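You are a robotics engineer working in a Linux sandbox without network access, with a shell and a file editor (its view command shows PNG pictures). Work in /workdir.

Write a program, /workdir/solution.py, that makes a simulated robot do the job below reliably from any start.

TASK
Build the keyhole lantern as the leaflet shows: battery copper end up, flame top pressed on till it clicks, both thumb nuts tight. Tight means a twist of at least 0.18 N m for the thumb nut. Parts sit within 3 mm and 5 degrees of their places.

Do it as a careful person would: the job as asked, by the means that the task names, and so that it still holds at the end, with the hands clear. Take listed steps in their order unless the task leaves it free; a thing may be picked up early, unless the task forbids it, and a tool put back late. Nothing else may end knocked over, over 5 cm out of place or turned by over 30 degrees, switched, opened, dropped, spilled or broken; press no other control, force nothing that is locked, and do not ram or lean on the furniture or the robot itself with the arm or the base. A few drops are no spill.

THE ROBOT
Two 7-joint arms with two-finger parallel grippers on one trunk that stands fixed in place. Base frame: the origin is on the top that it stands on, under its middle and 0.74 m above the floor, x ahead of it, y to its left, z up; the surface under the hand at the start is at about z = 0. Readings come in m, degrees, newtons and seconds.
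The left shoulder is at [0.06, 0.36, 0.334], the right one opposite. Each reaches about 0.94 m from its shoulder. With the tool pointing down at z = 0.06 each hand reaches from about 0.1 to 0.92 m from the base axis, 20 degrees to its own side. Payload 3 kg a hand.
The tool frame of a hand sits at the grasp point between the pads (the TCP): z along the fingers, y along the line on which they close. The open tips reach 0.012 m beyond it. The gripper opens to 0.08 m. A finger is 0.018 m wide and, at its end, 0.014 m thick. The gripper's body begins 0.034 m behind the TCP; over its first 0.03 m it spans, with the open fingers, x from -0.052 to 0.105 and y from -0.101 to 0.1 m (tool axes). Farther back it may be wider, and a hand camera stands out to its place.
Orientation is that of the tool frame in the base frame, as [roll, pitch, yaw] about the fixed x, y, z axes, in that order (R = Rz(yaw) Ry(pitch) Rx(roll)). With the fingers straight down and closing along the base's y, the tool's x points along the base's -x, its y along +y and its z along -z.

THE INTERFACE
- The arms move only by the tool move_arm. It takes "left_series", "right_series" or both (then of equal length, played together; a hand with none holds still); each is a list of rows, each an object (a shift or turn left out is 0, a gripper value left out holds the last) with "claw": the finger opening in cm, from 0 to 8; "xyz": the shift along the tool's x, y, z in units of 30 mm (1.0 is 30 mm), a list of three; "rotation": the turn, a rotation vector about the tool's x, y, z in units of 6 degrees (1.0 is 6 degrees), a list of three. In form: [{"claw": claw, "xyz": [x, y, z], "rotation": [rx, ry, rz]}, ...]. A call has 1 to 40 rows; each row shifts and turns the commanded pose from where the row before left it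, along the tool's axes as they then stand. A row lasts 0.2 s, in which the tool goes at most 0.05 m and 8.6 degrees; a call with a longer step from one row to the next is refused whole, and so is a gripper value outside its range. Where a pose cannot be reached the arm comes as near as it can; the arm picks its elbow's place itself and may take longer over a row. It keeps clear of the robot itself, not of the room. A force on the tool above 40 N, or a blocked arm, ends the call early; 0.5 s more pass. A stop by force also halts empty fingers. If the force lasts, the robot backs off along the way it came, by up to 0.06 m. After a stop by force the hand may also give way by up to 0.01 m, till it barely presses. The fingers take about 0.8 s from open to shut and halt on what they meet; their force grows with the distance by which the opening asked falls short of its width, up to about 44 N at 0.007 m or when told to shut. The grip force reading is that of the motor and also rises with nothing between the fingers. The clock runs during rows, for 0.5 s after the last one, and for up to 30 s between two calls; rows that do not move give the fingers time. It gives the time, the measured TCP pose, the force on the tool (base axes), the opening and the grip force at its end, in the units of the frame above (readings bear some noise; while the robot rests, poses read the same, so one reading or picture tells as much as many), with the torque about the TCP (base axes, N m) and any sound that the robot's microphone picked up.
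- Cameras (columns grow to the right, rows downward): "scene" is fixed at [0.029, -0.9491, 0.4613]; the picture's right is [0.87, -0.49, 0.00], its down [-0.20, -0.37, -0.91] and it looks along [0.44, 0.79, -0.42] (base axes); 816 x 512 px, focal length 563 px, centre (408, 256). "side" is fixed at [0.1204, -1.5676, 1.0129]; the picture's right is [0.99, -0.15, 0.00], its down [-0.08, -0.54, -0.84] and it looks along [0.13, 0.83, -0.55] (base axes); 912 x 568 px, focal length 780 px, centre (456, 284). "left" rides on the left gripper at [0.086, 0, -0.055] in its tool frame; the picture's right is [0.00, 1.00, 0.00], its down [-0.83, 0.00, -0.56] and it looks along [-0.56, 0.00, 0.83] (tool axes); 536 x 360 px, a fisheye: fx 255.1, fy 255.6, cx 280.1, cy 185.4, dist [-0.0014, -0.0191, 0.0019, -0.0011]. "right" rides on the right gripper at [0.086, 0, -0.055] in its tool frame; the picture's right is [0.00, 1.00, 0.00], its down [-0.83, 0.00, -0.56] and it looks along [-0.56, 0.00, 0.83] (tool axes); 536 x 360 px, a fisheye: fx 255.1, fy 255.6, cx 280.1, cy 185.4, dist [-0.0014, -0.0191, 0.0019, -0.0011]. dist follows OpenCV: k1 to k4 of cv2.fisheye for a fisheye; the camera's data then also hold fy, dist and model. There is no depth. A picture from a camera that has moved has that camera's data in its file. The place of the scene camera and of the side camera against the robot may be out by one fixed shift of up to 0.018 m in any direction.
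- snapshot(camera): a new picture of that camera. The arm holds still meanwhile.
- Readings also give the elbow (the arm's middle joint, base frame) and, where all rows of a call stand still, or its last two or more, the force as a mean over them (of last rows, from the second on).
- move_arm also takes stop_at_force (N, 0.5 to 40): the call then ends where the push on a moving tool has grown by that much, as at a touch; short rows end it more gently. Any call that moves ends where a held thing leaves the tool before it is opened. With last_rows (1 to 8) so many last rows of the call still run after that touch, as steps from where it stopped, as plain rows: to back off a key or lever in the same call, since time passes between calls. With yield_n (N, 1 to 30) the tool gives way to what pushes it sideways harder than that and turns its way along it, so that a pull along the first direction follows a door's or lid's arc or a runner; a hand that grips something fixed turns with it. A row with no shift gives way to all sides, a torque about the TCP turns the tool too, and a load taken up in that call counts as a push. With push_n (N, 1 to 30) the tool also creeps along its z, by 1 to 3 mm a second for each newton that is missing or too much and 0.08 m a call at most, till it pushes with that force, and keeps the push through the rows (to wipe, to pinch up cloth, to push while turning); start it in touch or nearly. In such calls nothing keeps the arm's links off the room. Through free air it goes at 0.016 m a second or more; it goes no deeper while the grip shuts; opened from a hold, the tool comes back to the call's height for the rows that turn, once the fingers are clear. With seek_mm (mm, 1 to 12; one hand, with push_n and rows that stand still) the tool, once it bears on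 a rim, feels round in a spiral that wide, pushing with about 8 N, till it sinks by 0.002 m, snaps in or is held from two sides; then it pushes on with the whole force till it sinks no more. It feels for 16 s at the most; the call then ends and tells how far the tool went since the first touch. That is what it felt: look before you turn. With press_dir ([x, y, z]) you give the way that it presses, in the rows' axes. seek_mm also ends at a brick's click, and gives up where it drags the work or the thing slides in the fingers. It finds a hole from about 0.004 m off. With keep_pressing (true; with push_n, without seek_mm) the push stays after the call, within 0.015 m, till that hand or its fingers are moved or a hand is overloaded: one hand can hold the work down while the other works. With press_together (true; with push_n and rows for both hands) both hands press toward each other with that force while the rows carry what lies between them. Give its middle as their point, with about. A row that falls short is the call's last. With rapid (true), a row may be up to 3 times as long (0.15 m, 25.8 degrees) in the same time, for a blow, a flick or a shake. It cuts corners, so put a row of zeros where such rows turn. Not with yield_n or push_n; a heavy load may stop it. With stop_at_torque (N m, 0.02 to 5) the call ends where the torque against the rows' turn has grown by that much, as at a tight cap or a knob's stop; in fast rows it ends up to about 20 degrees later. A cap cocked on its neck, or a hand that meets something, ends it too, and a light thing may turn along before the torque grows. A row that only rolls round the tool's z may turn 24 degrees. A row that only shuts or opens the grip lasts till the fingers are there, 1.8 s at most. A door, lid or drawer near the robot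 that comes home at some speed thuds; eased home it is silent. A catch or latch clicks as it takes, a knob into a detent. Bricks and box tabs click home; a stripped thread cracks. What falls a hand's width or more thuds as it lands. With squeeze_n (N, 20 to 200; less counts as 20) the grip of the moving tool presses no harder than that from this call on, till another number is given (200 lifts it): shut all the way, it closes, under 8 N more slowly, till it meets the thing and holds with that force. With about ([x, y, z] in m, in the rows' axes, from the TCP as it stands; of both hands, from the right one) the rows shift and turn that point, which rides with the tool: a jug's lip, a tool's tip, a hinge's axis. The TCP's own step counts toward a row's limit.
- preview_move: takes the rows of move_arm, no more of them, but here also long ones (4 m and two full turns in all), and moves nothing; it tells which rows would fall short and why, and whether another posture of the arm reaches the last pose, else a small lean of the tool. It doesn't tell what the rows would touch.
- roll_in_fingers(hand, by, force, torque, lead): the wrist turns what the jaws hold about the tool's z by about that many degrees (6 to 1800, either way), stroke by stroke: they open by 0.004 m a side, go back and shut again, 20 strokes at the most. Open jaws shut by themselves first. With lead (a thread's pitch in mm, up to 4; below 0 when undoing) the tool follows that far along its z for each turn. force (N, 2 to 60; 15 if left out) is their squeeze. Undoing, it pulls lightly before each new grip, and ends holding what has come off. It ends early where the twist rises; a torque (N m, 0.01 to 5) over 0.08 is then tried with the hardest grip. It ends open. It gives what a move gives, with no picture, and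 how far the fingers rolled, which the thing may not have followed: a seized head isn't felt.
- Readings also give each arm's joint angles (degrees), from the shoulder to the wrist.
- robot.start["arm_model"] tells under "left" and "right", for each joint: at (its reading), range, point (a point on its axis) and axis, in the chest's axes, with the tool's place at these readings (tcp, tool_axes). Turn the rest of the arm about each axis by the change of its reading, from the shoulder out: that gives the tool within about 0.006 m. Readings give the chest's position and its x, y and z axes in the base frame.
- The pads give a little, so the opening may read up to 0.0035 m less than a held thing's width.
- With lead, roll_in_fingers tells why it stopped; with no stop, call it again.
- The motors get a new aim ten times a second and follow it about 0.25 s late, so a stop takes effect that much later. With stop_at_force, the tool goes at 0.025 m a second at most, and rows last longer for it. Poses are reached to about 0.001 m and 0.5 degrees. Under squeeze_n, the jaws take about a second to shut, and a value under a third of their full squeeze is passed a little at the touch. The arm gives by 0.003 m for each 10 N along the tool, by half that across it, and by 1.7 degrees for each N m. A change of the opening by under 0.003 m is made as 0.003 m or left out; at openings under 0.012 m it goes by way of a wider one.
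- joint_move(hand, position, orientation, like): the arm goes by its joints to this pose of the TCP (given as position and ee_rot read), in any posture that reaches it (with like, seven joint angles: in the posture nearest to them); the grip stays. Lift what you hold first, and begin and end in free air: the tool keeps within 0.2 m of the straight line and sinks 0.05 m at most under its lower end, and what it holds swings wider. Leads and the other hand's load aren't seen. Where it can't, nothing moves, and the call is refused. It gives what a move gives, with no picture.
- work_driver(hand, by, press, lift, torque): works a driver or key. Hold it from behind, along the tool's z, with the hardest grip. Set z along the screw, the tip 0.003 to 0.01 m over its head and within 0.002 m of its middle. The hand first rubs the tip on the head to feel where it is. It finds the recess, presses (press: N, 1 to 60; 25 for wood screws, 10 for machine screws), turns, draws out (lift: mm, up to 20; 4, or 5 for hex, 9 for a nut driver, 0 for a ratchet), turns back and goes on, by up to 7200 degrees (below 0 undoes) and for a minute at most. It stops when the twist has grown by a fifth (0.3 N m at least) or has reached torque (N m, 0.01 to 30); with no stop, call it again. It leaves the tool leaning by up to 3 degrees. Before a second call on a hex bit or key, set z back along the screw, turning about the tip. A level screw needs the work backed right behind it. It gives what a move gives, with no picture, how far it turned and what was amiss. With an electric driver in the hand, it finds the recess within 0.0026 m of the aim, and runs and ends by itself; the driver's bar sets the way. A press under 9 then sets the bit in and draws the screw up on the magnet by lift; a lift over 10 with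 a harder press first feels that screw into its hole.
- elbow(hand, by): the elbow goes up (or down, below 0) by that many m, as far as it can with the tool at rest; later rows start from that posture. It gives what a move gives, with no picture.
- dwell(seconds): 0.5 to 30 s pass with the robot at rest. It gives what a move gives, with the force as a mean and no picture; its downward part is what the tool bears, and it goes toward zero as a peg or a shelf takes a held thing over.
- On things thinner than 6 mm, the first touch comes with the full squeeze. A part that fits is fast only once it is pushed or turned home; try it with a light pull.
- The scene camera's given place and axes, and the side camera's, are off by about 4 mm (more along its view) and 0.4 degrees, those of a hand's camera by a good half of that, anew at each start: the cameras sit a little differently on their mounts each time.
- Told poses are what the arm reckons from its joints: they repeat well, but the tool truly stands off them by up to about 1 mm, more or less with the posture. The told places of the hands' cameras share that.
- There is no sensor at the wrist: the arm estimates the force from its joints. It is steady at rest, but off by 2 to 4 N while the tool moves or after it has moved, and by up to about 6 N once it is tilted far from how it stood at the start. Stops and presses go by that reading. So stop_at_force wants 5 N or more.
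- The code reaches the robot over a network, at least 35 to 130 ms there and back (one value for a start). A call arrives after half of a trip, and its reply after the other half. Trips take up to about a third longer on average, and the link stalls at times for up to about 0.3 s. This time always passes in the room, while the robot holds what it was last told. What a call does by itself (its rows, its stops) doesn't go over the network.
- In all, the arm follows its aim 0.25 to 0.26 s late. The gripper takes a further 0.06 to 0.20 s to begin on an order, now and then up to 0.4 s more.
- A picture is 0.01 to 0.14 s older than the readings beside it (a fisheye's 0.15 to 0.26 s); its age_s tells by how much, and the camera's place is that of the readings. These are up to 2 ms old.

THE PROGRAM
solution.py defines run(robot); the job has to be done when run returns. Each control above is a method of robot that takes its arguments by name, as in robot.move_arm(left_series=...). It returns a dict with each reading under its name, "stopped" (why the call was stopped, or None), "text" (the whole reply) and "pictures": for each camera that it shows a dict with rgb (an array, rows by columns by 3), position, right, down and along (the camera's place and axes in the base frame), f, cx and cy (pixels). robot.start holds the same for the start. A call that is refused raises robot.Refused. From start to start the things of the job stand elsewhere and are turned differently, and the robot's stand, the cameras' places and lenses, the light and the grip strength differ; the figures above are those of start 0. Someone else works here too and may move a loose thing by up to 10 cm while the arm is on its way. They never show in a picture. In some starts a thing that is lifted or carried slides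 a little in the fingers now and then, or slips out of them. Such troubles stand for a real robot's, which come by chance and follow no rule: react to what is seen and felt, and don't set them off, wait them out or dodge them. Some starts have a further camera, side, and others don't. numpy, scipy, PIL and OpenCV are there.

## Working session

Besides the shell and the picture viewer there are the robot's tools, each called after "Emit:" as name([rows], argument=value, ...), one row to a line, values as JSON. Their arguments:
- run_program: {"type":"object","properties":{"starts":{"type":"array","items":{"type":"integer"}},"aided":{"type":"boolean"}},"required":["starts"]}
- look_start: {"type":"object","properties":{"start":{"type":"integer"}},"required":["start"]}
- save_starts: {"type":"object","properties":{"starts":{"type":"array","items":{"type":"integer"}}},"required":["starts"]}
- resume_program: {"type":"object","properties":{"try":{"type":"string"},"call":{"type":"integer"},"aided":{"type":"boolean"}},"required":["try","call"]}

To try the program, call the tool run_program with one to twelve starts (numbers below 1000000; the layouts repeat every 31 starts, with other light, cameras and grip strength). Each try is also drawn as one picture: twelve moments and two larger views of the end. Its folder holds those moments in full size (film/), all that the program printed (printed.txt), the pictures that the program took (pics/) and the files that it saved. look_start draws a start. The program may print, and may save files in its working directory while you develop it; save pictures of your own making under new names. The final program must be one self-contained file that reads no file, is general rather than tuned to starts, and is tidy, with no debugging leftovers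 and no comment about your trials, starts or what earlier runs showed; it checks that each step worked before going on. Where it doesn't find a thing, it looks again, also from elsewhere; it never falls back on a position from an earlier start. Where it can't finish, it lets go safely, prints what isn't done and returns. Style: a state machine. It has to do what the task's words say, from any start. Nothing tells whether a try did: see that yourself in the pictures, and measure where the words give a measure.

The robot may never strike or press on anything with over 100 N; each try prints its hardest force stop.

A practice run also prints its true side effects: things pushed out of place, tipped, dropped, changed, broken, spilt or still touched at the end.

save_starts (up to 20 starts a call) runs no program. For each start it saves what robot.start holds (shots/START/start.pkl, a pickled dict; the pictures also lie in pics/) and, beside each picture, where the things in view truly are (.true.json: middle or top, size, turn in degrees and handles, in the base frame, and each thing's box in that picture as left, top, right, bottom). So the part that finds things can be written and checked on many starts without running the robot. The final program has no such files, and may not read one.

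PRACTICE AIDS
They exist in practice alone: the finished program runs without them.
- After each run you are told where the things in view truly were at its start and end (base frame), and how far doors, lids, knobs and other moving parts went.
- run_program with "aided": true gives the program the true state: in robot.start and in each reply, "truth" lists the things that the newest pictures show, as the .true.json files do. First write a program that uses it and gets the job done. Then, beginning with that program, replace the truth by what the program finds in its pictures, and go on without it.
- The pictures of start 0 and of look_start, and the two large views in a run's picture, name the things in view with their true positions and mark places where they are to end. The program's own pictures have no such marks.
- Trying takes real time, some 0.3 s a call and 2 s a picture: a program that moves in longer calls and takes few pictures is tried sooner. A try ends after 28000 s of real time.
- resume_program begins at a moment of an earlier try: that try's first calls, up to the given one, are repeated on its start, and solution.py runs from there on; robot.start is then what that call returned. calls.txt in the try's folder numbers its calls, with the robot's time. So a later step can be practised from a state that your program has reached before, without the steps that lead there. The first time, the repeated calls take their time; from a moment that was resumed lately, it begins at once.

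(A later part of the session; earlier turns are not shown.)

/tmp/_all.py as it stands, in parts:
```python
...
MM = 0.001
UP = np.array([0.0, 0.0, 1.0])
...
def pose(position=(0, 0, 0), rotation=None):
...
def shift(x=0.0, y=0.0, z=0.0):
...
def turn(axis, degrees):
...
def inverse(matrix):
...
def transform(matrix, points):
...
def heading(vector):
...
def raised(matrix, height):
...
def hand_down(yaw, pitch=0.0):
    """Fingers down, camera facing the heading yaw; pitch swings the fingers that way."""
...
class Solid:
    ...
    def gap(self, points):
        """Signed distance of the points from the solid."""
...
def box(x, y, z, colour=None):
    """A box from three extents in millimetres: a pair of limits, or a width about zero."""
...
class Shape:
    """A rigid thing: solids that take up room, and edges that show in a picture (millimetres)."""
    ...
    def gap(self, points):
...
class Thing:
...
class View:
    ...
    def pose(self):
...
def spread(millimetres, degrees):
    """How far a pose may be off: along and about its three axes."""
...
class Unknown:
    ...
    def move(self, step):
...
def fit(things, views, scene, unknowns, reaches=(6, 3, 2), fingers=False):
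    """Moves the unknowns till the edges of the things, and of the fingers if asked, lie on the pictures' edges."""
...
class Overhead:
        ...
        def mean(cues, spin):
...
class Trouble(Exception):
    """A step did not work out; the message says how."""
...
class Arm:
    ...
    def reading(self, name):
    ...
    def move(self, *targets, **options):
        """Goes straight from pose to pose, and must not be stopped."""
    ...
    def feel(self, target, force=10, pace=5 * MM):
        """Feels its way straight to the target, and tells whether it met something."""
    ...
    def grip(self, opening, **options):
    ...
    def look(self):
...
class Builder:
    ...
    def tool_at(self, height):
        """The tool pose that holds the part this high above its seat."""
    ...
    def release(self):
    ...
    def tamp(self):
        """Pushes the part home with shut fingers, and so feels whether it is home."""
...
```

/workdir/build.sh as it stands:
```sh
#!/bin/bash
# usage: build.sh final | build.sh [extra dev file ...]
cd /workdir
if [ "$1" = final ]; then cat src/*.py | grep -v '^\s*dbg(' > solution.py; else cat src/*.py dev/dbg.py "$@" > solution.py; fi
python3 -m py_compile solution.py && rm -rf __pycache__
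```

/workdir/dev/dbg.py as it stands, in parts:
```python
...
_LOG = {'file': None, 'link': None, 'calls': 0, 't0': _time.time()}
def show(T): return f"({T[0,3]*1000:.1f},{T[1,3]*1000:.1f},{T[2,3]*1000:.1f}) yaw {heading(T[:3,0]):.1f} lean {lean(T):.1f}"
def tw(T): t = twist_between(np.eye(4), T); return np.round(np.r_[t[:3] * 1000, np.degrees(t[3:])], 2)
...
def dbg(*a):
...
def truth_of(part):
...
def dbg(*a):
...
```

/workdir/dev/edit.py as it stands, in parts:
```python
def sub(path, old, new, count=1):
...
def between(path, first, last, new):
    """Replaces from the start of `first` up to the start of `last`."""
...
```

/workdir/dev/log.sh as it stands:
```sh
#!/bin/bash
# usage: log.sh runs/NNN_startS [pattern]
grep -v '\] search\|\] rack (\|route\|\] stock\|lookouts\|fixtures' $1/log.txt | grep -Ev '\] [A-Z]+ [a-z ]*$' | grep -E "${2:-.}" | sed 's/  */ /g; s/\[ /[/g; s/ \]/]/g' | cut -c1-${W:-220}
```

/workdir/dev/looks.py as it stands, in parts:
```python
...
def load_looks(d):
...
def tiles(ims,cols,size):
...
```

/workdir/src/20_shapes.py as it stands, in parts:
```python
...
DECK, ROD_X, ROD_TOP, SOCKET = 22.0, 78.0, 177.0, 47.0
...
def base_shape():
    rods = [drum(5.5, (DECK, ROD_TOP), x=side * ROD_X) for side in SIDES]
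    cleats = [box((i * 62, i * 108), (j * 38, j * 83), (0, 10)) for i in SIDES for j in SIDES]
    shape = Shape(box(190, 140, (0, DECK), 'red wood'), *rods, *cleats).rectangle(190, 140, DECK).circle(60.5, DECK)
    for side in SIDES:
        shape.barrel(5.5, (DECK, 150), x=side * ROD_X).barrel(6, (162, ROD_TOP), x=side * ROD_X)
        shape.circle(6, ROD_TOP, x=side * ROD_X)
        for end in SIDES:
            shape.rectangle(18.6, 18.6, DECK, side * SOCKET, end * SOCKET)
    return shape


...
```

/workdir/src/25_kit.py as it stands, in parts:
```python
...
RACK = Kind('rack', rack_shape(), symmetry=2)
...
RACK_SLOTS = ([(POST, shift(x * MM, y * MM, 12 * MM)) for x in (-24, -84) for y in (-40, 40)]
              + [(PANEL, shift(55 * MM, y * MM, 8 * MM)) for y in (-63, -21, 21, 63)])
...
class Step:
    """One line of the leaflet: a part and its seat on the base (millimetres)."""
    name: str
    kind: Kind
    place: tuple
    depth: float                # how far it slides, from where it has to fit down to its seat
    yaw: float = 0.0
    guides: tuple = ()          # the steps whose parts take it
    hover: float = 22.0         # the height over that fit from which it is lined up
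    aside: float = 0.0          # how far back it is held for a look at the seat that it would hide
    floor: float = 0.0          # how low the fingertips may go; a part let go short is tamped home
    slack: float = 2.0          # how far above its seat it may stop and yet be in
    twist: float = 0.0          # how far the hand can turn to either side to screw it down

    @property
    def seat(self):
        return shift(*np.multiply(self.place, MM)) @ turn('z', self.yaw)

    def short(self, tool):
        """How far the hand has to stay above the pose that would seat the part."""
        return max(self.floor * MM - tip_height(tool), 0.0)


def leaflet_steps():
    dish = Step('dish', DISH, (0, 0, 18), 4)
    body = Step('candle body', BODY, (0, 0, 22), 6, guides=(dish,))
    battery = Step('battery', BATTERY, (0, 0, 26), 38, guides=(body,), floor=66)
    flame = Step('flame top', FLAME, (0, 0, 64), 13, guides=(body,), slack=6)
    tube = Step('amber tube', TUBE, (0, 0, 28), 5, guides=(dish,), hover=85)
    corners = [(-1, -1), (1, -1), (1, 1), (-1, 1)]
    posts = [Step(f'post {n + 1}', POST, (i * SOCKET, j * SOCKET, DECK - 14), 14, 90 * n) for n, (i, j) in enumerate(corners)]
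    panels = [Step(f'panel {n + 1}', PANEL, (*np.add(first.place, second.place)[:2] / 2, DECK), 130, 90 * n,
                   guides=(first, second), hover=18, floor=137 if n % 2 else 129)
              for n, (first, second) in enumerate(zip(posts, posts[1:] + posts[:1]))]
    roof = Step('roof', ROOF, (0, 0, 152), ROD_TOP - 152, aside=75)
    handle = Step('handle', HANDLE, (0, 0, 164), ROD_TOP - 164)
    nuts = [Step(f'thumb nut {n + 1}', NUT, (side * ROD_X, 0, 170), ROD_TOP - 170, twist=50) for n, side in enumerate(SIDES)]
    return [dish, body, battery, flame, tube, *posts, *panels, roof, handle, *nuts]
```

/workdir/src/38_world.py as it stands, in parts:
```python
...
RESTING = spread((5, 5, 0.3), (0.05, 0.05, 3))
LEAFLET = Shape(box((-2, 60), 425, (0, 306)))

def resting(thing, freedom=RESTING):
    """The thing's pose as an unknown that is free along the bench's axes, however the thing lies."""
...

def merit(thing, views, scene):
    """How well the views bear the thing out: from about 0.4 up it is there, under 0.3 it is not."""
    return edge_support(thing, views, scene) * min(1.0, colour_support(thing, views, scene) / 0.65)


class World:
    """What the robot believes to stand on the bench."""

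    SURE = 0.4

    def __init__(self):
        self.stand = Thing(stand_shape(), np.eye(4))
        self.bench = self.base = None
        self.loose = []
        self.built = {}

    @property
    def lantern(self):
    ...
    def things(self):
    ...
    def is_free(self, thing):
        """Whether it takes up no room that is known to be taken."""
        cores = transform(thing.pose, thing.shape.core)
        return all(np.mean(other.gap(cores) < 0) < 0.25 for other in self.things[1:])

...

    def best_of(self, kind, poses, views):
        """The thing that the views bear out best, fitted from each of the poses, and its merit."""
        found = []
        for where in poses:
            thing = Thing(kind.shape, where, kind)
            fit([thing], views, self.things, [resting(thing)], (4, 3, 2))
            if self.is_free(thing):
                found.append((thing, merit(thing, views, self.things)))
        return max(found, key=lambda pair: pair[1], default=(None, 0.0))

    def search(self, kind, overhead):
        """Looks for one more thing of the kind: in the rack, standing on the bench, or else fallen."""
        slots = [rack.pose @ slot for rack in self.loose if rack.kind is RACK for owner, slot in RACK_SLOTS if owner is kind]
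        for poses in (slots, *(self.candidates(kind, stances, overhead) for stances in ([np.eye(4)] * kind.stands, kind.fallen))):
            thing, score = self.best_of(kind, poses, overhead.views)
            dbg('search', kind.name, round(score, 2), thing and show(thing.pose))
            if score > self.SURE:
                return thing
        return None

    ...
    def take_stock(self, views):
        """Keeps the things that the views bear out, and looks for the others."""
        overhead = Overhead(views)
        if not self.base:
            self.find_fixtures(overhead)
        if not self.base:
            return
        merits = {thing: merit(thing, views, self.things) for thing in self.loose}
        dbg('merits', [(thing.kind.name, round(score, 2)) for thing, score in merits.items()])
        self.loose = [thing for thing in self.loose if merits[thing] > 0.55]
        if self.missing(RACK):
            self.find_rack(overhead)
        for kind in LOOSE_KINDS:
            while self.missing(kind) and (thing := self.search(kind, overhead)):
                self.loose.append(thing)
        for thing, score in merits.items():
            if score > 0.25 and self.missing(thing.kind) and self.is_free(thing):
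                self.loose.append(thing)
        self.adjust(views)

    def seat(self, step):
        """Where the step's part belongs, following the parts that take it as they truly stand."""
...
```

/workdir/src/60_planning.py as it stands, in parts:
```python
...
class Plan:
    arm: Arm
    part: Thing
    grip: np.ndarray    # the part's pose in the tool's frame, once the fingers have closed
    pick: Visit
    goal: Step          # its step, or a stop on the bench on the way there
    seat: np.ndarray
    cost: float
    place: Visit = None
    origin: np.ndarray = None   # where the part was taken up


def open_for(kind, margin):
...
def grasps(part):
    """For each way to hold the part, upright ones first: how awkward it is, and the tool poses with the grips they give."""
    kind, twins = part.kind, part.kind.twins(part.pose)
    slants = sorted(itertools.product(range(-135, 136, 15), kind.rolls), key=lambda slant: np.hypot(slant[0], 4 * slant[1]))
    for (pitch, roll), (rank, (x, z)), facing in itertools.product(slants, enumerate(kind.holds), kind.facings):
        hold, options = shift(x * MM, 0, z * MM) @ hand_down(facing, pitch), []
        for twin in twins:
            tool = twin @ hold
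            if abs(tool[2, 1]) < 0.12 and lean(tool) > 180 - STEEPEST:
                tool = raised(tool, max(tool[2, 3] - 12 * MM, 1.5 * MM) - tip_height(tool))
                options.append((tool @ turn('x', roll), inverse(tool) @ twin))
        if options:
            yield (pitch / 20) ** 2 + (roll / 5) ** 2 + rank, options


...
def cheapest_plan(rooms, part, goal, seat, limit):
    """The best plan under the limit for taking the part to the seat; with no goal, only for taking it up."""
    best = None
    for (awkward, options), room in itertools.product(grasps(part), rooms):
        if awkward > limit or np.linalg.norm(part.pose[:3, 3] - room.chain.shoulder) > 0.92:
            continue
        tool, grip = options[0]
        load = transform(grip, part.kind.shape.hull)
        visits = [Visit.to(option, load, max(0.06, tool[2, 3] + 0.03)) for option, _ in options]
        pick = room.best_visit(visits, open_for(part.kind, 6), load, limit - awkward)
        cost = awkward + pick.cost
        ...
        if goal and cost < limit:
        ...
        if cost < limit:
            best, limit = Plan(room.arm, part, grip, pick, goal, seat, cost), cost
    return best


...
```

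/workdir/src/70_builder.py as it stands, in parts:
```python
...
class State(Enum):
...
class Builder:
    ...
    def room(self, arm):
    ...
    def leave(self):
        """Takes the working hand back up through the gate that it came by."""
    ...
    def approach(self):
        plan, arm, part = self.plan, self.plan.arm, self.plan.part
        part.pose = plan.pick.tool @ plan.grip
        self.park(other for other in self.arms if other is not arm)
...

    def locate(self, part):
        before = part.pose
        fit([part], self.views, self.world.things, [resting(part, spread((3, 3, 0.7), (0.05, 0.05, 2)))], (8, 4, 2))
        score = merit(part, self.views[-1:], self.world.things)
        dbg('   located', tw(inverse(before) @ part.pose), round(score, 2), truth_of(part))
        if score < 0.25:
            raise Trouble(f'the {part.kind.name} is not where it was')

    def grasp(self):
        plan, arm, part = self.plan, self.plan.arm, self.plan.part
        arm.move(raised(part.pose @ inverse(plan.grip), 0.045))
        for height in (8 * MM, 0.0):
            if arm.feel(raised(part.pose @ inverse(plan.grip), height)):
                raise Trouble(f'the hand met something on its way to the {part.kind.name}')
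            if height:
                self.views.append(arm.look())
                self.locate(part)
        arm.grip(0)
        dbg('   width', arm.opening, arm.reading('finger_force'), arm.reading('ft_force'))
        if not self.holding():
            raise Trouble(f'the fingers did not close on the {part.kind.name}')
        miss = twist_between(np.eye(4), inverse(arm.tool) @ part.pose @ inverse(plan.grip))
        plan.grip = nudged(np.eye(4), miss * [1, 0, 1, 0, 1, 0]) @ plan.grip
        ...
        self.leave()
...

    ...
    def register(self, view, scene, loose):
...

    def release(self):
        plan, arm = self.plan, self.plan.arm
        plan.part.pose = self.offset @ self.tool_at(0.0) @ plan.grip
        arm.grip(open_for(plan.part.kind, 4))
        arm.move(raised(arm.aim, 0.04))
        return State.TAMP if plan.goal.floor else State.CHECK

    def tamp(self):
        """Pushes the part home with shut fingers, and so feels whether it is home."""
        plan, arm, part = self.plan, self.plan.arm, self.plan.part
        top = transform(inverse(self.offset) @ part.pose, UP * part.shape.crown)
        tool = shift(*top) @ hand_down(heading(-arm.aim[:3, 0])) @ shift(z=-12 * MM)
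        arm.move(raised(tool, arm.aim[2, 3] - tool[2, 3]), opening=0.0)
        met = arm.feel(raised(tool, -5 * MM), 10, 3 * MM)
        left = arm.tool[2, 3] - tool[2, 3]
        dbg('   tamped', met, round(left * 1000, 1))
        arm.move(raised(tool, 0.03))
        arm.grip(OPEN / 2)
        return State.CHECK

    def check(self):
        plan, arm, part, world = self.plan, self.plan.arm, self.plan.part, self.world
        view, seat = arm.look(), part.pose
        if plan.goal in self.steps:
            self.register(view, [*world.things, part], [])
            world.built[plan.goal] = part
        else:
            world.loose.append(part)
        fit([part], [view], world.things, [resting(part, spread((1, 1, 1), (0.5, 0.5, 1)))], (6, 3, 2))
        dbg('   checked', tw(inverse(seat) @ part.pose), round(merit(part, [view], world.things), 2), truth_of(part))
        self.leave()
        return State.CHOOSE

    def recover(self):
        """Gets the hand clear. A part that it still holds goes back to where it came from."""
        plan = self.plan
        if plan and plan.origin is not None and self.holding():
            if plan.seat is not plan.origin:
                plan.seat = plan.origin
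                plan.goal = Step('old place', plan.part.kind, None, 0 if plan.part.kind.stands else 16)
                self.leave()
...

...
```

View /tmp/o.png

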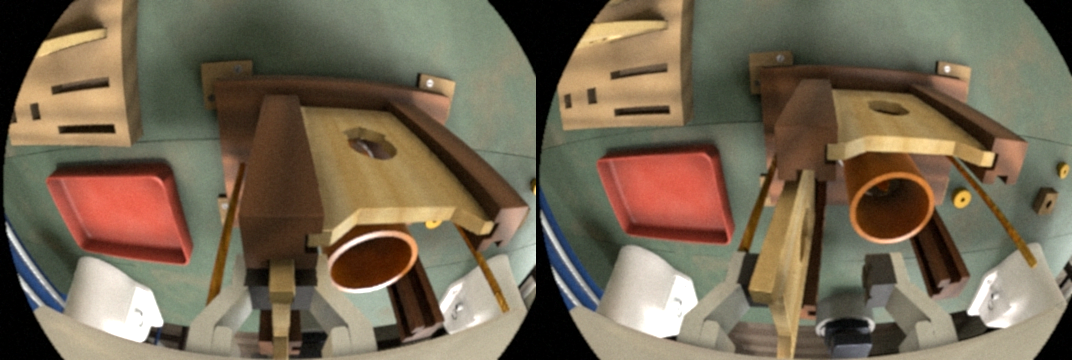

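```bash
cd /workdir && grep -E "width" runs/020_start6/log.txt runs/015_start6/log.txt | cut -c1-120 | tail -16; cat > /tmp/t.py <<'EOF'
exec(open('/workdir/dev/looks.py').read())
recs,cams=load_looks('runs/020_start6')
R={r['call']:r for r in recs}
for r in recs:
    if r.get('held') and 'panel' in r['goal']: print(r['call'],r['goal'],r['opening'])
ims=[cv2.resize(np.clip(R[c]['view'].rgb[220:360,212:352,::-1]*1.6,0,255).astype(np.uint8),None,fx=2.4,fy=2.4,interpolation=cv2.INTER_CUBIC) for c in (613,627,591)]
ims.append(cv2.resize(np.clip(R[635]['view'].rgb[220:360,160:300,::-1]*1.6,0,255).astype(np.uint8),None,fx=2.4,fy=2.4,interpolation=cv2.INTER_CUBIC))
tiles(ims,4,336)
EOF
python3 /tmp/t.py
```

```text
runs/020_start6/log.txt:[539 719s]    width 0.024 27.9 [ 0.8  0.3 -0.5]
runs/020_start6/log.txt:[575 770s]    width 0.007 28.1 [-0.5  0.2  0.8]
runs/020_start6/log.txt:[611 818s]    width 0.0073 28.0 [-1.6 -0.9  1.3]
runs/020_start6/log.txt:[692 936s]    width 0.0076 28.1 [-0.8  0.1  0.6]
runs/015_start6/log.txt:[56 110s]    width 0.0581 27.8 [0.7 2.3 6.9]
runs/015_start6/log.txt:[93 150s]    width 0.0354 27.6 [ 0.8  1.2 -1. ]
runs/015_start6/log.txt:[130 195s]    width 0.0132 28.5 [ 1.3 -0.8 -1.5]
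runs/015_start6/log.txt:[167 238s]    width 0.0354 28.0 [ 2.2  0.2 -0.7]
runs/015_start6/log.txt:[209 291s]    width 0.0513 28.1 [-0.1  0.4 -0.1]
runs/015_start6/log.txt:[267 357s]    width 0.0213 28.2 [-0.3 -0.7  2. ]
runs/015_start6/log.txt:[306 401s]    width 0.0238 27.9 [ 0.4 -0.6  0.1]
runs/015_start6/log.txt:[347 455s]    width 0.0238 28.1 [-0.8 -0.6 -0.2]
runs/015_start6/log.txt:[387 504s]    width 0.0238 28.2 [ 1.9  0.5 -0.1]
runs/015_start6/log.txt:[424 547s]    width 0.0238 27.8 [ 1.9 -1.1 -0.2]
runs/015_start6/log.txt:[465 601s]    width 0.0067 28.2 [-0.2 -1.1 -0.5]
577 panel 1 0.007
583 panel 1 0.007
587 panel 1 0.007
591 panel 1 0.007
613 panel 2 0.0073
619 panel 2 0.0073
623 panel 2 0.0073
627 panel 2 0.0073
694 panel 3 0.0076
700 panel 3 0.0076
704 panel 3 0.0076
708 panel 3 0.0076
711 panel 3 0.0076
715 panel 3 0.0076
718 panel 3 0.007
722 panel 3 0.007
```

View /tmp/o.png

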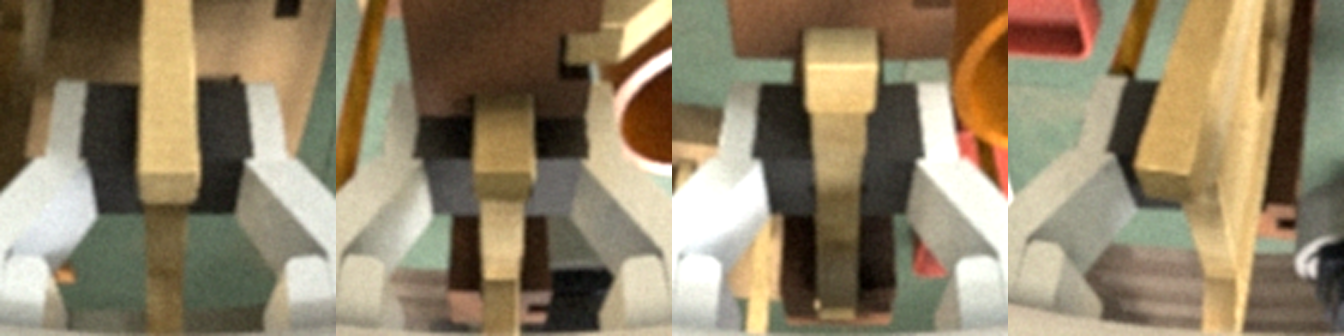

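```bash
cd /workdir && cat > /tmp/x.py <<'EOF'
def go(b, state):
    arm = b.plan.arm; part = b.plan.part; part.pose = b.tool_at(0) @ b.plan.grip
    def say(t): arm.look(); print(t, arm.opening, arm.reading('finger_force'), arm.reading('ft_force'), truth_of(part))
    say('held')
    arm.grip(0.016); say('opened')
    arm.move(raised(arm.aim, 0.04)); say('raised')
EOF
python3 dev/resume.py runs/020_start6 627 /tmp/x.py
```

```text
state RELEASE calls.txt: [['626', '840.3', 's', 'dwell']]
```

Emit:
resume_program(try="020_start6", call=627, aided=true)

```text
start 6: the program ran to its end; ended at 845 s after 8 calls; force stops 0; side effects: none; picture: runs/021_start6/film.png
truly, at the start (base frame, m): grooved post middle [0.392, 0.371, 0.084], turned -95.0 degrees; lantern panel middle [0.357, 0.234, 0.072], turned -95.0 degrees; grooved post middle [0.471, 0.364, 0.084], turned -95.0 degrees; lantern panel middle [0.398, 0.231, 0.072], turned -95.0 degrees; grooved post middle [0.386, 0.311, 0.084], turned -95.0 degrees; lantern panel middle [0.44, 0.227, 0.072], turned -95.0 degrees; grooved post middle [0.466, 0.304, 0.084], turned -95.0 degrees; lantern panel middle [0.482, 0.223, 0.072], turned -95.0 degrees; candle dish middle [0.161, 0.069, 0.008], turned 37.0 degrees; candle body middle [0.147, -0.244, 0.021], turned 149.0 degrees; battery middle [0.336, -0.227, 0.025], turned 105.0 degrees; amber tube middle [0.135, -0.02, 0.049], turned -90.0 degrees; lantern roof middle [0.462, -0.413, 0.015], turned 37.0 degrees; lantern handle middle [0.452, -0.042, 0.027], turned 96.0 degrees; flame top middle [0.208, -0.203, 0.02], turned -1.0 degrees; thumb nut middle [0.293, -0.333, 0.009], turned -82.0 degrees
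truly, at the end (base frame, m): grooved post middle [0.362, -0.042, 0.08], turned 91.0 degrees; lantern panel middle [0.362, 0.005, 0.086], turned -90.0 degrees; grooved post middle [0.267, 0.05, 0.08], turned -90.0 degrees; lantern panel middle [0.314, 0.051, 0.086], turned 0.0 degrees; grooved post middle [0.361, 0.051, 0.08], turned -179.0 degrees; lantern panel middle [0.44, 0.227, 0.072], turned -95.0 degrees; grooved post middle [0.466, 0.304, 0.084], turned -95.0 degrees; lantern panel middle [0.482, 0.223, 0.072], turned -95.0 degrees; candle dish middle [0.315, 0.003, 0.026], turned 83.0 degrees; amber tube middle [0.315, 0.003, 0.077], turned -30.0 degrees; lantern roof middle [0.462, -0.413, 0.015], turned 37.0 degrees; lantern handle middle [0.58, 0.54, 0.027], turned 180.0 degrees; flame top middle [0.315, 0.003, 0.084], turned -15.0 degrees; thumb nut middle [0.293, -0.333, 0.009], turned -82.0 degrees; thumb nut middle [0.245, -0.127, 0.009], turned 65.0 degrees; lantern base middle [0.314, 0.004, 0.089], turned -90.0 degrees
held 0.0076 28.1 [-0.5 -0.2  0.4] TRUE-est [-0.7 -0.1 13.5] yaw 180.4 tilt 0 z [0.036, 0.164]
opened 0.0165 0.2 [-0.5 -0.4  0.6] TRUE-est [ 0.3 -0.1 -0.5] yaw 179.4 tilt 0 z [0.022, 0.15]
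raised 0.0165 0.1 [ 0.1 -0.5 -1.8] TRUE-est [ 0.3 -0.1 -0.5] yaw 179.4 tilt 0 z [0.022, 0.15]
```

```bash
cd /workdir && cat > /tmp/x.py <<'EOF'
def go(b, state):
    arm = b.plan.arm; part = b.plan.part
    play = arm.play
    def told(*a, **k):
        r = play(*a, **k); _LOG['truth'] = r.get('truth')
        print(show(arm.tool), arm.opening, arm.reading('finger_force'), arm.reading('ft_force'), truth_of(part), list(r['pictures'])); return r
    arm.play = told
    b.release(); b.tamp(); arm.look(); print(truth_of(part))
EOF
python3 dev/resume.py runs/020_start6 627 /tmp/x.py
```

```text
state RELEASE calls.txt: [['626', '840.3', 's', 'dwell']]
```

Emit:
resume_program(try="020_start6", call=627, aided=true)

```text
start 6: the program ran to its end; ended at 849 s after 8 calls; force stops 0; side effects: ln base is still touched; picture: runs/022_start6/film.png
truly, at the start (base frame, m): grooved post middle [0.392, 0.371, 0.084], turned -95.0 degrees; lantern panel middle [0.357, 0.234, 0.072], turned -95.0 degrees; grooved post middle [0.471, 0.364, 0.084], turned -95.0 degrees; lantern panel middle [0.398, 0.231, 0.072], turned -95.0 degrees; grooved post middle [0.386, 0.311, 0.084], turned -95.0 degrees; lantern panel middle [0.44, 0.227, 0.072], turned -95.0 degrees; grooved post middle [0.466, 0.304, 0.084], turned -95.0 degrees; lantern panel middle [0.482, 0.223, 0.072], turned -95.0 degrees; candle dish middle [0.161, 0.069, 0.008], turned 37.0 degrees; candle body middle [0.147, -0.244, 0.021], turned 149.0 degrees; battery middle [0.336, -0.227, 0.025], turned 105.0 degrees; amber tube middle [0.135, -0.02, 0.049], turned -90.0 degrees; lantern roof middle [0.462, -0.413, 0.015], turned 37.0 degrees; lantern handle middle [0.452, -0.042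, 0.027], turned 96.0 degrees; flame top middle [0.208, -0.203, 0.02], turned -1.0 degrees; thumb nut middle [0.293, -0.333, 0.009], turned -82.0 degrees
truly, at the end (base frame, m): grooved post middle [0.362, -0.041, 0.082], turned 91.0 degrees; lantern panel middle [0.362, 0.006, 0.087], turned -90.0 degrees; grooved post middle [0.267, 0.052, 0.081], turned -90.0 degrees; lantern panel middle [0.314, 0.052, 0.087], turned 1.0 degrees; grooved post middle [0.361, 0.053, 0.081], turned -179.0 degrees; lantern panel middle [0.44, 0.227, 0.072], turned -95.0 degrees; grooved post middle [0.466, 0.304, 0.084], turned -95.0 degrees; lantern panel middle [0.482, 0.223, 0.072], turned -95.0 degrees; candle dish middle [0.315, 0.004, 0.027], turned 83.0 degrees; amber tube middle [0.315, 0.005, 0.078], turned -30.0 degrees; lantern roof middle [0.462, -0.413, 0.015], turned 37.0 degrees; lantern handle middle [0.58, 0.54, 0.027], turned 180.0 degrees; flame top middle [0.315, 0.005, 0.085], turned -15.0 degrees; thumb nut middle [0.293, -0.333, 0.009], turned -82.0 degrees; thumb nut middle [0.245, -0.127, 0.009], turned 65.0 degrees; lantern base middle [0.314, 0.006, 0.091], turned -90.0 degrees
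(332.2,51.2,148.2) yaw 0.7 lean 179.8 0.0165 0.1 [-0.5 -0.5  0.7] TRUE-est [0.9 0.1 0.1] yaw 179.4 tilt 0 z [0.022, 0.15] []
(331.8,50.8,187.8) yaw 0.7 lean 179.8 0.0165 0.1 [ 0.1 -0.8 -2.5] TRUE-est [0.9 0.1 0.1] yaw 179.4 tilt 0 z [0.022, 0.15] []
(313.9,50.7,188.5) yaw 0.7 lean 179.8 0.0 19.2 [ 0.5 -0.1 -1.5] TRUE-est [0.9 0.1 0.1] yaw 179.4 tilt 0 z [0.022, 0.15] []
(314.2,51.4,152.2) yaw 0.7 lean 179.8 0.0 19.3 [-0.1 -0.5 -0.1] TRUE-est [0.9 0.1 0.1] yaw 179.4 tilt 0 z [0.022, 0.15] []
(313.0,50.7,182.8) yaw 0.7 lean 179.7 0.0 19.7 [-1.2  0.1 -1.2] TRUE-est [0.9 0.1 0.1] yaw 179.4 tilt 0 z [0.022, 0.15] []
(313.3,49.6,183.0) yaw 0.7 lean 179.8 0.0392 0.0 [-1.4 -4.6  0.8] TRUE-est [0.9 1.1 1.1] yaw 180.4 tilt 1 z [0.023, 0.151] []
TRUE-est [0.9 1.1 1.1] yaw 180.4 tilt 1 z [0.023, 0.151]
```

```bash
cd /workdir && sed -n 622,635p runs/020_start6/calls.txt | tr '\n' ';'; echo; tail -12 runs/022_start6/calls.txt | tr '\n' ';'; grep -E "^\[(62[3-7]) " runs/020_start6/log.txt | cut -c1-60
```

```text
622 830.6 s dwell;623 830.7 s snapshot;624 832.6 s move_arm;625 839.2 s move_arm;626 840.3 s dwell;627 840.4 s snapshot;628 841.4 s move_arm;629 842.6 s move_arm;630 843.9 s move_arm;631 847.2 s move_arm;632 848.0 s move_arm;633 850.5 s move_arm;634 851.6 s dwell;635 851.7 s snapshot;
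624 832.6 s move_arm;625 839.2 s move_arm;626 840.3 s dwell;627 838.9 s snapshot;628 839.9 s move_arm;629 840.9 s move_arm;630 842.2 s move_arm;631 845.7 s move_arm;632 846.7 s move_arm;633 847.9 s move_arm;634 849.0 s dwell;635 849.1 s snapshot;[623 831s]    held 0.76 0.69 [-0.   -0.04  0.  ]
[623 831s]    sighted TRUE-est [ 0.9 -0.5 -0.3] yaw 180.3 ti
[623 831s]    drift [-0.55 -0.07 -0.58] [-0.01  0.03  0.02] 
[624 833s] INSERT panel
[627 840s]    inserted (0, 0) False 13.0 13.8 [ -0.45   0.17
[627 840s] RELEASE panel
```

```bash
cd /workdir && cat > /tmp/e3.py <<'EOF'
exec(open('/workdir/dev/edit.py').read())
sub('25_kit.py',"38, guides=(body,), floor=66)","38, guides=(body,), floor=66, slack=12)")
sub('25_kit.py',"floor=137 if n % 2 else 129)","floor=137 if n % 2 else 129, slack=15)")
sub('25_kit.py',"""DECK - 14), 14, 90 * n) for n, (i, j) in enumerate(corners)]""","""DECK - 14), 14, 90 * n, slack=6)
             for n, (i, j) in enumerate(corners)]""")
sub('25_kit.py',"ROD_TOP - 152, aside=75)","ROD_TOP - 152, aside=75, slack=6)")
sub('25_kit.py',"# how low the fingertips may go; a part let go short is tamped home","# how low the fingertips may go; the part slides the rest of the way")
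sub('38_world.py',"LEAFLET = ","LEANING = spread((2, 2, 1), (1.5, 1.5, 2))\nLEAFLET = ")
between('38_world.py',"    def best_of(","    def search(",'''    def best_of(self, kind, poses, views, freedom=RESTING):
        """The thing that the views bear out best, fitted from each of the poses, and its merit."""
        found = []
        for where in poses:
            thing = Thing(kind.shape, where, kind)
            fit([thing], views, self.things, [resting(thing, freedom)], (4, 3, 2))
            if self.is_free(thing):
                found.append((thing, merit(thing, views, self.things)))
        return max(found, key=lambda pair: pair[1], default=(None, 0.0))

    def refit(self, thing, views):
        """Fits a loose thing where it was seen before, upright or else leaning, and gives its merit."""
        self.loose.remove(thing)
        before = thing.pose
        fit([thing], views, self.things, [resting(thing, spread((3, 3, 0.7), (0.05, 0.05, 2)))], (8, 4, 2))
        score = merit(thing, views, self.things)
        if score < self.PLAIN:
            leaning, better = self.best_of(thing.kind, leanings(before), views, LEANING)
            dbg('   leaning', round(score, 2), round(better, 2), leaning and show(leaning.pose))
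            if better > max(score + 0.15, self.SURE):
                thing.pose, score = leaning.pose, better
        self.loose.append(thing)
        return score

''')
sub('38_world.py',"    SURE = 0.4\n","    SURE, PLAIN = 0.4, 0.55\n")
sub('38_world.py',"def merit(thing","def leanings(where):\n    return [where @ turn(axis, angle) for axis in 'xy' for angle in (-6, -4, -2, 2, 4, 6)]\n\n\ndef merit(thing")
sub('38_world.py',"{thing: merit(thing, views, self.things) for thing in self.loose}","{thing: self.refit(thing, views) for thing in list(self.loose)}")
sub('38_world.py',"if merits[thing] > 0.55]","if merits[thing] > self.PLAIN]")
sub('38_world.py',"""        slots = [rack.pose @ slot for rack in self.loose if rack.kind is RACK for owner, slot in RACK_SLOTS if owner is kind]
""","""        slots = [rack.pose @ slot for rack in self.loose if rack.kind is RACK for owner, slot in RACK_SLOTS if owner is kind]
        slots = [where for slot in slots if self.is_free(Thing(kind.shape, slot)) for where in (slot, *leanings(slot))]
""")
# roll grasps
sub('60_planning.py',"    grip: np.ndarray    # the part's pose in the tool's frame, once the fingers have closed\n",
"    reach: np.ndarray   # the tool's pose in the part's frame, before the fingers close\n    grip: np.ndarray    # the part's pose in the tool's frame, once they have closed\n")
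sub('60_planning.py',"yield (pitch / 20) ** 2 + (roll / 5) ** 2 + rank, options","yield (pitch / 20) ** 2 + (roll / 5) ** 2 + rank, turn('x', roll), options")
sub('60_planning.py',"how awkward it is, and the tool poses with the grips they give","its cost, its roll, and the tool poses with their grips")
sub('60_planning.py',"for (awkward, options), room in","for (awkward, roll, options), room in")
sub('60_planning.py',"Plan(room.arm, part, grip, pick,","Plan(room.arm, part, inverse(grip) @ roll, grip, pick,")
sub('70_builder.py',"part.pose = plan.pick.tool @ plan.grip","part.pose = plan.pick.tool @ inverse(plan.reach)")
between('70_builder.py',"    def locate(","        arm.grip(0)\n",'''    def locate(self, part):
        before = part.pose
        score = self.world.refit(part, self.views)
        dbg('   located', tw(inverse(before) @ part.pose), round(score, 2), truth_of(part))
        if score < 0.25:
            raise Trouble(f'the {part.kind.name} is not where it was')

    def grasp(self):
        plan, arm, part = self.plan, self.plan.arm, self.plan.part
        arm.move(raised(part.pose @ plan.reach, 0.045))
        for height in (8 * MM, 0.0):
            if arm.feel(raised(part.pose @ plan.reach, height)):
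                arm.barred.append(plan.pick.tool)
                raise Trouble(f'the hand met something on its way to the {part.kind.name}')
            if height:
                self.views.append(arm.look())
                self.locate(part)
''')
sub('70_builder.py',"inverse(arm.tool) @ part.pose @ inverse(plan.grip))","inverse(arm.tool) @ part.pose @ plan.reach)")
between('70_builder.py',"    def release(","    def recover(",'''    def release(self):
        plan, arm = self.plan, self.plan.arm
        plan.seat = self.offset @ self.tool_at(0.0) @ plan.grip
        arm.grip(open_for(plan.part.kind, 4))
        arm.move(raised(arm.aim, 0.045))
        return State.CHECK

    def check(self):
        """Sees that the part sits in its seat. If it stands too high, it gets tamped."""
        plan, arm, world = self.plan, self.plan.arm, self.world
        view, kind = arm.look(), plan.part.kind
        if plan.goal in self.steps:
            self.register(view, [*world.things, Thing(kind.shape, plan.seat)], [])
        part, score = world.best_of(kind, [plan.seat], [view], spread(1, (0.4, 0.4, 1)))
        if score < World.PLAIN:
            poses = [raised(where, up * MM) for up in (0, 4, 8, 12, 18, 24) for where in [plan.seat, *leanings(plan.seat)[::5]]]
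            other, better = world.best_of(kind, poses, [view], LEANING)
            dbg('   else', round(score, 2), round(better, 2), other and tw(inverse(plan.seat) @ other.pose))
            if better > max(score + 0.15, World.SURE):
                part, score = other, better
        if score < 0.25:
            raise Trouble(f'the {kind.name} is not seen where it was put')
        dbg('   checked', tw(inverse(plan.seat) @ part.pose), round(score, 2), truth_of(part))
        plan.part.pose = part.pose
        aside, above = np.linalg.norm((part.pose - plan.seat)[:2, 3]), (part.pose - plan.seat)[2, 3]
        if plan.goal not in self.steps:
            world.loose.append(plan.part)
        elif aside < 2.5 * MM and above < 2.5 * MM:
            world.built[plan.goal] = plan.part
        elif aside < 2.5 * MM and not plan.tamped:
            return State.TAMP
        else:
            world.loose.append(plan.part)
            raise Trouble(f'the {plan.goal.name} does not sit in its place')
        self.leave()
        return State.CHOOSE

    def tamp(self):
        """Pushes the part home with shut fingers, a little to the inside so as to keep off the rods."""
        plan, arm, part = self.plan, self.plan.arm, self.plan.part
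        top = transform(inverse(self.offset) @ plan.seat, UP * part.shape.crown)
        inward = 0.1 * (self.world.base.pose[:3, 3] - top)[:2]
        tool = shift(*inward) @ shift(*top) @ hand_down(heading(-arm.aim[:3, 0])) @ shift(z=-12 * MM)
        lookout = arm.aim
        arm.move(raised(tool, 0.04))
        arm.grip(0)
        arm.feel(raised(tool, -6 * MM), 18, 2 * MM)
        dbg('   tamped', arm.opening, round((arm.tool - tool)[2, 3] * 1000, 1))
        arm.move(raised(tool, 0.04), lookout)
        arm.grip(open_for(part.kind, 4))
        plan.tamped = True
        return State.CHECK

''')
sub('60_planning.py',"    origin: np.ndarray = None   # where the part was taken up\n","    origin: np.ndarray = None   # where the part was taken up\n    tamped: bool = False\n")
sub('70_builder.py',"            if plan.seat is not plan.origin:\n","            if plan.goal.name != 'old place':\n")
sub('20_shapes.py',"Shape(box(190, 140, (0, DECK), 'red wood'), *rods","Shape(box(190, 140, (0, DECK), 'red wood'), *rods")
sub('38_world.py',"""        return all(np.mean(other.gap(cores) < 0) < 0.25 for other in self.things[1:])""",
"""        return all(np.mean(other.gap(cores) < (-4 * MM if other is self.base else 0)) < 0.25 for other in self.things[1:])""")
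EOF
python3 /tmp/e3.py; python3 dev/resume.py runs/020_start6 600
```

```text
state CHOOSE calls.txt: [['600', '804.6', 's', 'move_arm']]
```

Emit:
resume_program(try="020_start6", call=600, aided=true)

```text
start 6: the program ran to its end; ended at 1240 s after 324 calls; force stops 0; side effects: ln nut1 is still touched; picture: runs/023_start6/film.png
truly, at the start (base frame, m): grooved post middle [0.392, 0.371, 0.084], turned -95.0 degrees; lantern panel middle [0.357, 0.234, 0.072], turned -95.0 degrees; grooved post middle [0.471, 0.364, 0.084], turned -95.0 degrees; lantern panel middle [0.398, 0.231, 0.072], turned -95.0 degrees; grooved post middle [0.386, 0.311, 0.084], turned -95.0 degrees; lantern panel middle [0.44, 0.227, 0.072], turned -95.0 degrees; grooved post middle [0.466, 0.304, 0.084], turned -95.0 degrees; lantern panel middle [0.482, 0.223, 0.072], turned -95.0 degrees; candle dish middle [0.161, 0.069, 0.008], turned 37.0 degrees; candle body middle [0.147, -0.244, 0.021], turned 149.0 degrees; battery middle [0.336, -0.227, 0.025], turned 105.0 degrees; amber tube middle [0.135, -0.02, 0.049], turned -90.0 degrees; lantern roof middle [0.462, -0.413, 0.015], turned 37.0 degrees; lantern handle middle [0.452, -0.042, 0.027], turned 96.0 degrees; flame top middle [0.208, -0.203, 0.02], turned -1.0 degrees; thumb nut middle [0.293, -0.333, 0.009], turned -82.0 degrees
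truly, at the end (base frame, m): grooved post middle [0.362, -0.043, 0.08], turned 90.0 degrees; lantern panel middle [0.362, 0.004, 0.086], turned -90.0 degrees; lantern panel middle [0.313, 0.051, 0.086], turned 0.0 degrees; grooved post middle [0.361, 0.051, 0.08], turned -179.0 degrees; lantern panel middle [0.267, 0.004, 0.086], turned -89.0 degrees; grooved post middle [0.268, -0.044, 0.08], turned 0.0 degrees; lantern panel middle [0.314, -0.044, 0.086], turned -179.0 degrees; amber tube middle [0.315, 0.003, 0.077], turned -30.0 degrees; lantern roof middle [0.313, 0.004, 0.167], turned 90.0 degrees; lantern handle middle [0.313, 0.004, 0.191], turned 91.0 degrees; thumb nut middle [0.293, -0.333, 0.009], turned -82.0 degrees; thumb nut middle [0.315, -0.073, 0.188], turned -42.0 degrees; lantern base middle [0.314, 0.004, 0.089], turned -90.0 degrees; battery block middle [0.235, -0.318, 0.01], turned -90.0 degrees; leaflet middle [0.63, 0.007, 0.133], turned -90.0 degrees; scrap tray middle [0.245, 0.244, 0.015], turned -90.0 degrees
grasp: the thumb nut is not where it was
grasp: stopped in row 5 (right hand): the held thing left the tool; the commanded pose is now the measured one
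Not done: thumb nut 1, thumb nut 2
```

```bash
cd /workdir && W=170 bash dev/log.sh runs/023_start6 'plan|place|inserted|checked|else|tamp|TROUBLE|said|preview|refus' | awk -F'[][ ]' '$2<700'; W=170 bash dev/log.sh runs/023_start6 | grep -v "merits\|mounts\|stopped.*as much" | awk -F'[][ ]' '$2>=700' | head -70; grep search runs/023_start6/log.txt
```

```text
[600 804s] plan panel 2 right (396.2,211.3,119.7) yaw -94.9 lean 180.0 2.9
[614 821s] place (331.8,50.8,149.0) yaw 0.3 lean 179.9 1.0
[627 841s] inserted (0, 0) False 12.7 14.3 [0.01 0.09 -12.75 -0.11 -0.11 0.05] TRUE-est [-0.2 -0.2 -1.] yaw 180.4 tilt 0 z [0.035, 0.163]
[631 844s] checked [0.27 -0.06 0.42 -0.01 0.12 -0.28] 0.75 TRUE-est [0.2 0.1 -0.3] yaw 179.7 tilt 0 z [0.022, 0.15]
[632 846s] plan panel 3 right (439.7,226.4,119.7) yaw -94.9 lean 180.0 1.9
[646 863s] place (266.4,3.8,141.0) yaw -89.7 lean 179.8 1.5
[659 882s] inserted (0, 0) False 8.2 6.7 [-0.52 0.02 -8.23 0.19 -0.12 0.01] TRUE-est [0.1 0.1 0.1] yaw -180.0 tilt 0 z [0.03, 0.158]
[663 886s] checked [0.34 -0.04 0.49 0.01 0.21 -0.17] 0.79 TRUE-est [0.4 0.1 -0.4] yaw -179.8 tilt 0 z [0.022, 0.15]
[664 888s] plan panel 4 left (483.1,241.8,119.7) yaw 85.2 lean 180.0 2.8
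[681 912s] place (333.2,-42.7,149.0) yaw 0.7 lean 179.9 1.0
[694 931s] inserted (0, 0) False 15.8 15.3 [0.57 0.14 -15.82 0.03 -0.21 -0.11] TRUE-est [0.2 0.6 -0.1] yaw 0.2 tilt 0 z [0.037, 0.165]
[698 934s] checked [0.43 0.23 0.69 -0.07 0.1 -0.05] 0.86 TRUE-est [0.2 0.8 -0.7] yaw 0.4 tilt 0 z [0.022, 0.15]
[699 936s] plan clear spot left (244.5,-128.1,21.8) yaw 105.0 lean 165.0 2.0
[704 946s] located [0.25 0.79 -0.23 0. 0. -0.] 0.59 TRUE-est [-0.3 1.1 1.1] yaw 140.0 tilt 0 z [0.0, 0.017]
[708 950s] leaning 0.19 0.21 (245.0,-127.3,-0.9) yaw -75.0 lean 4.2
[708 950s] located [0.11 -0.02 -0.26 0. 0. -0.] 0.19 TRUE-est [-76.3 38.2 1.3] yaw 148.0 tilt 0 z [0.0, 0.017]
[745 1001s] leaning 0.01 0.0 (245.4,-126.1,-0.3) yaw -75.0 lean 5.9
[745 1001s] plan roof right (462.1,-413.7,26.0) yaw -53.0 lean 180.0 1.6
[750 1012s] located [0.82 0.56 0.7 -0.01 0.01 0.25] 0.69 TRUE-est [-0.4 -0.2 0.3] yaw -0.2 tilt 0 z [0.0, 0.029]
[754 1016s] located [0.05 0.04 0.32 -0.01 0.01 -0.02] 0.65 TRUE-est [-0.4 -0.3 -0.1] yaw -0.2 tilt 0 z [0.0, 0.029]
[756 1018s] width 0.0437 28.0 [-1.9 1.3 2.2]
[758 1020s] gripped [-0.1 -0.48 0.33 -0.1 0.09 -0.1] TRUE-est [0.1 0. -0.1] yaw -0.1 tilt 0 z [0.0, 0.029]
[759 1021s] stopped: stopped in row 5 (right hand): the held thing left the tool; the commanded pose is now the measured one
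[759 1021s] TROUBLE stopped in row 5 (right hand): the held thing left the tool; the commanded pose is now the measured one
[796 1070s] plan roof right (462.4,-413.2,26.2) yaw -53.1 lean 180.0 1.6
[801 1081s] located [0.96 0.27 0.27 -0.01 0.01 0.15] 0.68 TRUE-est [-0. -0.6 0.5] yaw -0.0 tilt 0 z [0.0, 0.029]
[805 1085s] located [0.02 0.01 0.15 -0.01 0.01 0.05] 0.68 TRUE-est [-0. -0.6 0.4] yaw -0.1 tilt 0 z [0.0, 0.029]
[807 1088s] width 0.0437 27.7 [-1.2 -0.8 1.7]
[809 1089s] gripped [-0.09 -0.09 -0.35 -0.01 0.21 0.01] TRUE-est [0.2 -0.6 0.2] yaw -0.1 tilt 0 z [0.0, 0.029]
[810 1091s] place (313.5,3.9,178.1) yaw 0.5 lean 179.8 0.1
[815 1097s] held 0.15 0.57 [0.1 -4.69 0.]
[815 1097s] sighted TRUE-est [0.8 -0.3 -0.3] yaw -0.3 tilt 0 z [0.194, 0.224]
[815 1097s] drift [-0.59 -0.13 0.5] [-0.02 -0.01 0.04] []
[821 1106s] inserted (0, 0) True 0.9 0.0 [0.26 -0.34 -0.89 -0.08 0.1 0.11] TRUE-est [0.1 -0.4 -0.1] yaw -0.4 tilt 0 z [0.152, 0.182]
[825 1110s] drift [-0.62 -0.18 -1.34] [-0.03 0.01 0.] []
[825 1110s] else 0.52 0.52 [0.16 0.45 -1. -0.02 -0.05 -0.38]
[825 1110s] checked [0.16 0.44 -0.99 -0.02 -0.04 -0.37] 0.52 TRUE-est [1.1 0. 1.5] yaw -0.1 tilt 0 z [0.152, 0.181]
[826 1112s] plan handle left (579.7,539.2,48.9) yaw 179.7 lean 179.6 0.4
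[833 1125s] located [0.73 0.87 -0.76 -0. 0. 0.08] 0.87 TRUE-est [-0.3 0. 0.4] yaw 180.2 tilt 0 z [0.0, 0.054]
[837 1129s] located [0.07 0.1 -0.17 -0. 0. 0.06] 0.83 TRUE-est [-0.3 -0.1 0.6] yaw 180.1 tilt 0 z [0.0, 0.054]
[839 1132s] width 0.0219 28.1 [0.2 -1. -0.8]
[841 1133s] gripped [-0.7 -0.28 0.33 0.2 0.11 0.12] TRUE-est [-0.2 -0. 0.9] yaw 180.0 tilt 0 z [0.0, 0.054]
[842 1135s] place (313.4,4.6,212.3) yaw 90.5 lean 179.8 0.0
[848 1142s] held 0.54 0.50 [0.07 -0.02 -0.]
[848 1142s] sighted TRUE-est [0.2 0.1 0.3] yaw 180.5 tilt 0 z [0.198, 0.254]
[848 1142s] drift [-0.56 0.09 -0.9] [0.02 -0.06 0.09] []
[852 1146s] held 0.56 0.52 [0.06 0.09 -0.]
[852 1146s] sighted TRUE-est [0.2 0. 0.5] yaw 180.5 tilt 0 z [0.186, 0.242]
[852 1146s] drift [-0.44 -0.09 -0.75] [0.01 -0.07 0.1] []
[856 1152s] inserted (0, 0) False -0.5 0.0 [0.03 0.09 0.49 -0.1 0.26 0.09] TRUE-est [-0.2 -0.1 0.3] yaw 179.5 tilt 0 z [0.164, 0.218]
[860 1156s] drift [-0.5 0.09 -0.75] [0.02 -0.04 0.07] []
[860 1156s] checked [-0.18 0.04 -0.45 -0.04 0.39 -0.03] 0.7 TRUE-est [0.6 0.1 1.] yaw 179.6 tilt 0 z [0.164, 0.218]
[861 1157s] plan clear spot right (167.7,-90.4,22.0) yaw -30.0 lean 165.0 2.3
[870 1177s] located [-0.11 -0.75 -0.09 -0. -0. -0.] 0.57 TRUE-est [0.8 -0.1 0.8] yaw -77.0 tilt 0 z [0.0, 0.017]
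[874 1182s] leaning 0.53 0.58 (166.2,-88.6,-0.6) yaw 150.0 lean 6.0
[874 1182s] located [0.25 -0.07 -0.19 -0. 0. -0.] 0.53 TRUE-est [1. -0.3 1.] yaw -77.0 tilt 0 z [0.0, 0.017]
[876 1184s] width 0.0243 27.5 [-1.1 -0.3 1.1]
[878 1186s] gripped [-0.43 -0.21 -0.31 0.1 0. 0.] TRUE-est [0.4 0.1 0.9] yaw -77.0 tilt 0 z [0.0, 0.017]
[879 1188s] place (399.6,-239.8,21.7) yaw 150.0 lean 165.0 0.2
[884 1195s] held 0.54 0.47 [0.01 -0.31 -0.]
[884 1195s] sighted TRUE-est [-0.2 0.2 0.9] yaw -77.3 tilt 0 z [0.022, 0.039]
[888 1199s] held 0.55 0.47 [0. -0.08 0.]
[888 1199s] sighted TRUE-est [-0.1 -0.1 -0.] yaw -77.3 tilt 0 z [0.009, 0.026]
[892 1204s] inserted (0, 0) True -0.3 0.0 [-0.11 0.42 0.31 0.05 0. -0.19] TRUE-est [-0.2 -0.1 0.9] yaw -77.2 tilt 0 z [0.0, 0.017]
[896 1207s] checked [-0.62 0.13 -0.23 -0. -0.06 -0.] 0.63 TRUE-est [0.5 -0.4 1.] yaw -77.0 tilt 0 z [0.0, 0.017]
[897 1209s] plan thumb nut 1 right (399.5,-239.6,19.8) yaw -165.0 lean 179.9 0.7
[902 1216s] leaning 0.5 0.54 (399.7,-238.0,-0.4) yaw 15.0 lean 5.8
[902 1216s] located [0.31 0.06 0.04 0. -0. 0.] 0.5 TRUE-est [0.2 -0.6 0.9] yaw -122.0 tilt 0 z [0.0, 0.017]
[906 1220s] leaning 0.47 0.52 (399.9,-239.3,-0.5) yaw 15.0 lean 4.5
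[906 1220s] located [0.93 -0.14 -0.17 0. -0. 0.] 0.47 TRUE-est [-0.7 -0.7 1.1] yaw -122.0 tilt 0 z [0.0, 0.017]
[908 1223s] width 0.0251 28.4 [-0.7 -1.2 0.2]
[910 1224s] gripped [-0.16 0.13 0.66 0.14 -0.04 0.2] TRUE-est [-0.9 -0.5 1.2] yaw -122.2 tilt 0 z [0.0, 0.017]
[911 1227s] place (314.0,-74.3,190.7) yaw -89.5 lean 179.9 0.2
[916 1231s] held 0.45 0.40 [0.01 0.34 0.]
[916 1231s] sighted TRUE-est [-0.1 -0.8 0.9] yaw -122.5 tilt 0 z [0.199, 0.217]
[916 1231s] drift [-0.57 -0.39 -0.83] [-0.05 0.04 0.05] []
[920 1235s] held 0.43 0.37 [0. 0.32 0.]
[920 1235s] sighted TRUE-est [-0.3 -1. 0.5] yaw -122.5 tilt 0 z [0.188, 0.205]
[920 1235s] drift [-0.67 0.05 -1.02] [0.02 -0.01 0.02] []
[924 1240s] inserted (0, 0) True 7.9 0.0 [-0.63 -0.32 -7.91 -0. 0.14 -0.01] TRUE-est [0.1 1. 0.7] yaw -132.5 tilt 8 z [0.177, 0.199]
[745 1001s] search thumb nut 0.0 None
[745 1001s] search thumb nut 0.76 (167.7,-90.4,0.0) yaw -0.0 lean 0.0
[796 1070s] search roof 0.0 None
[796 1070s] search roof 0.7 (462.5,-413.2,-0.3) yaw 36.9 lean 0.0
```

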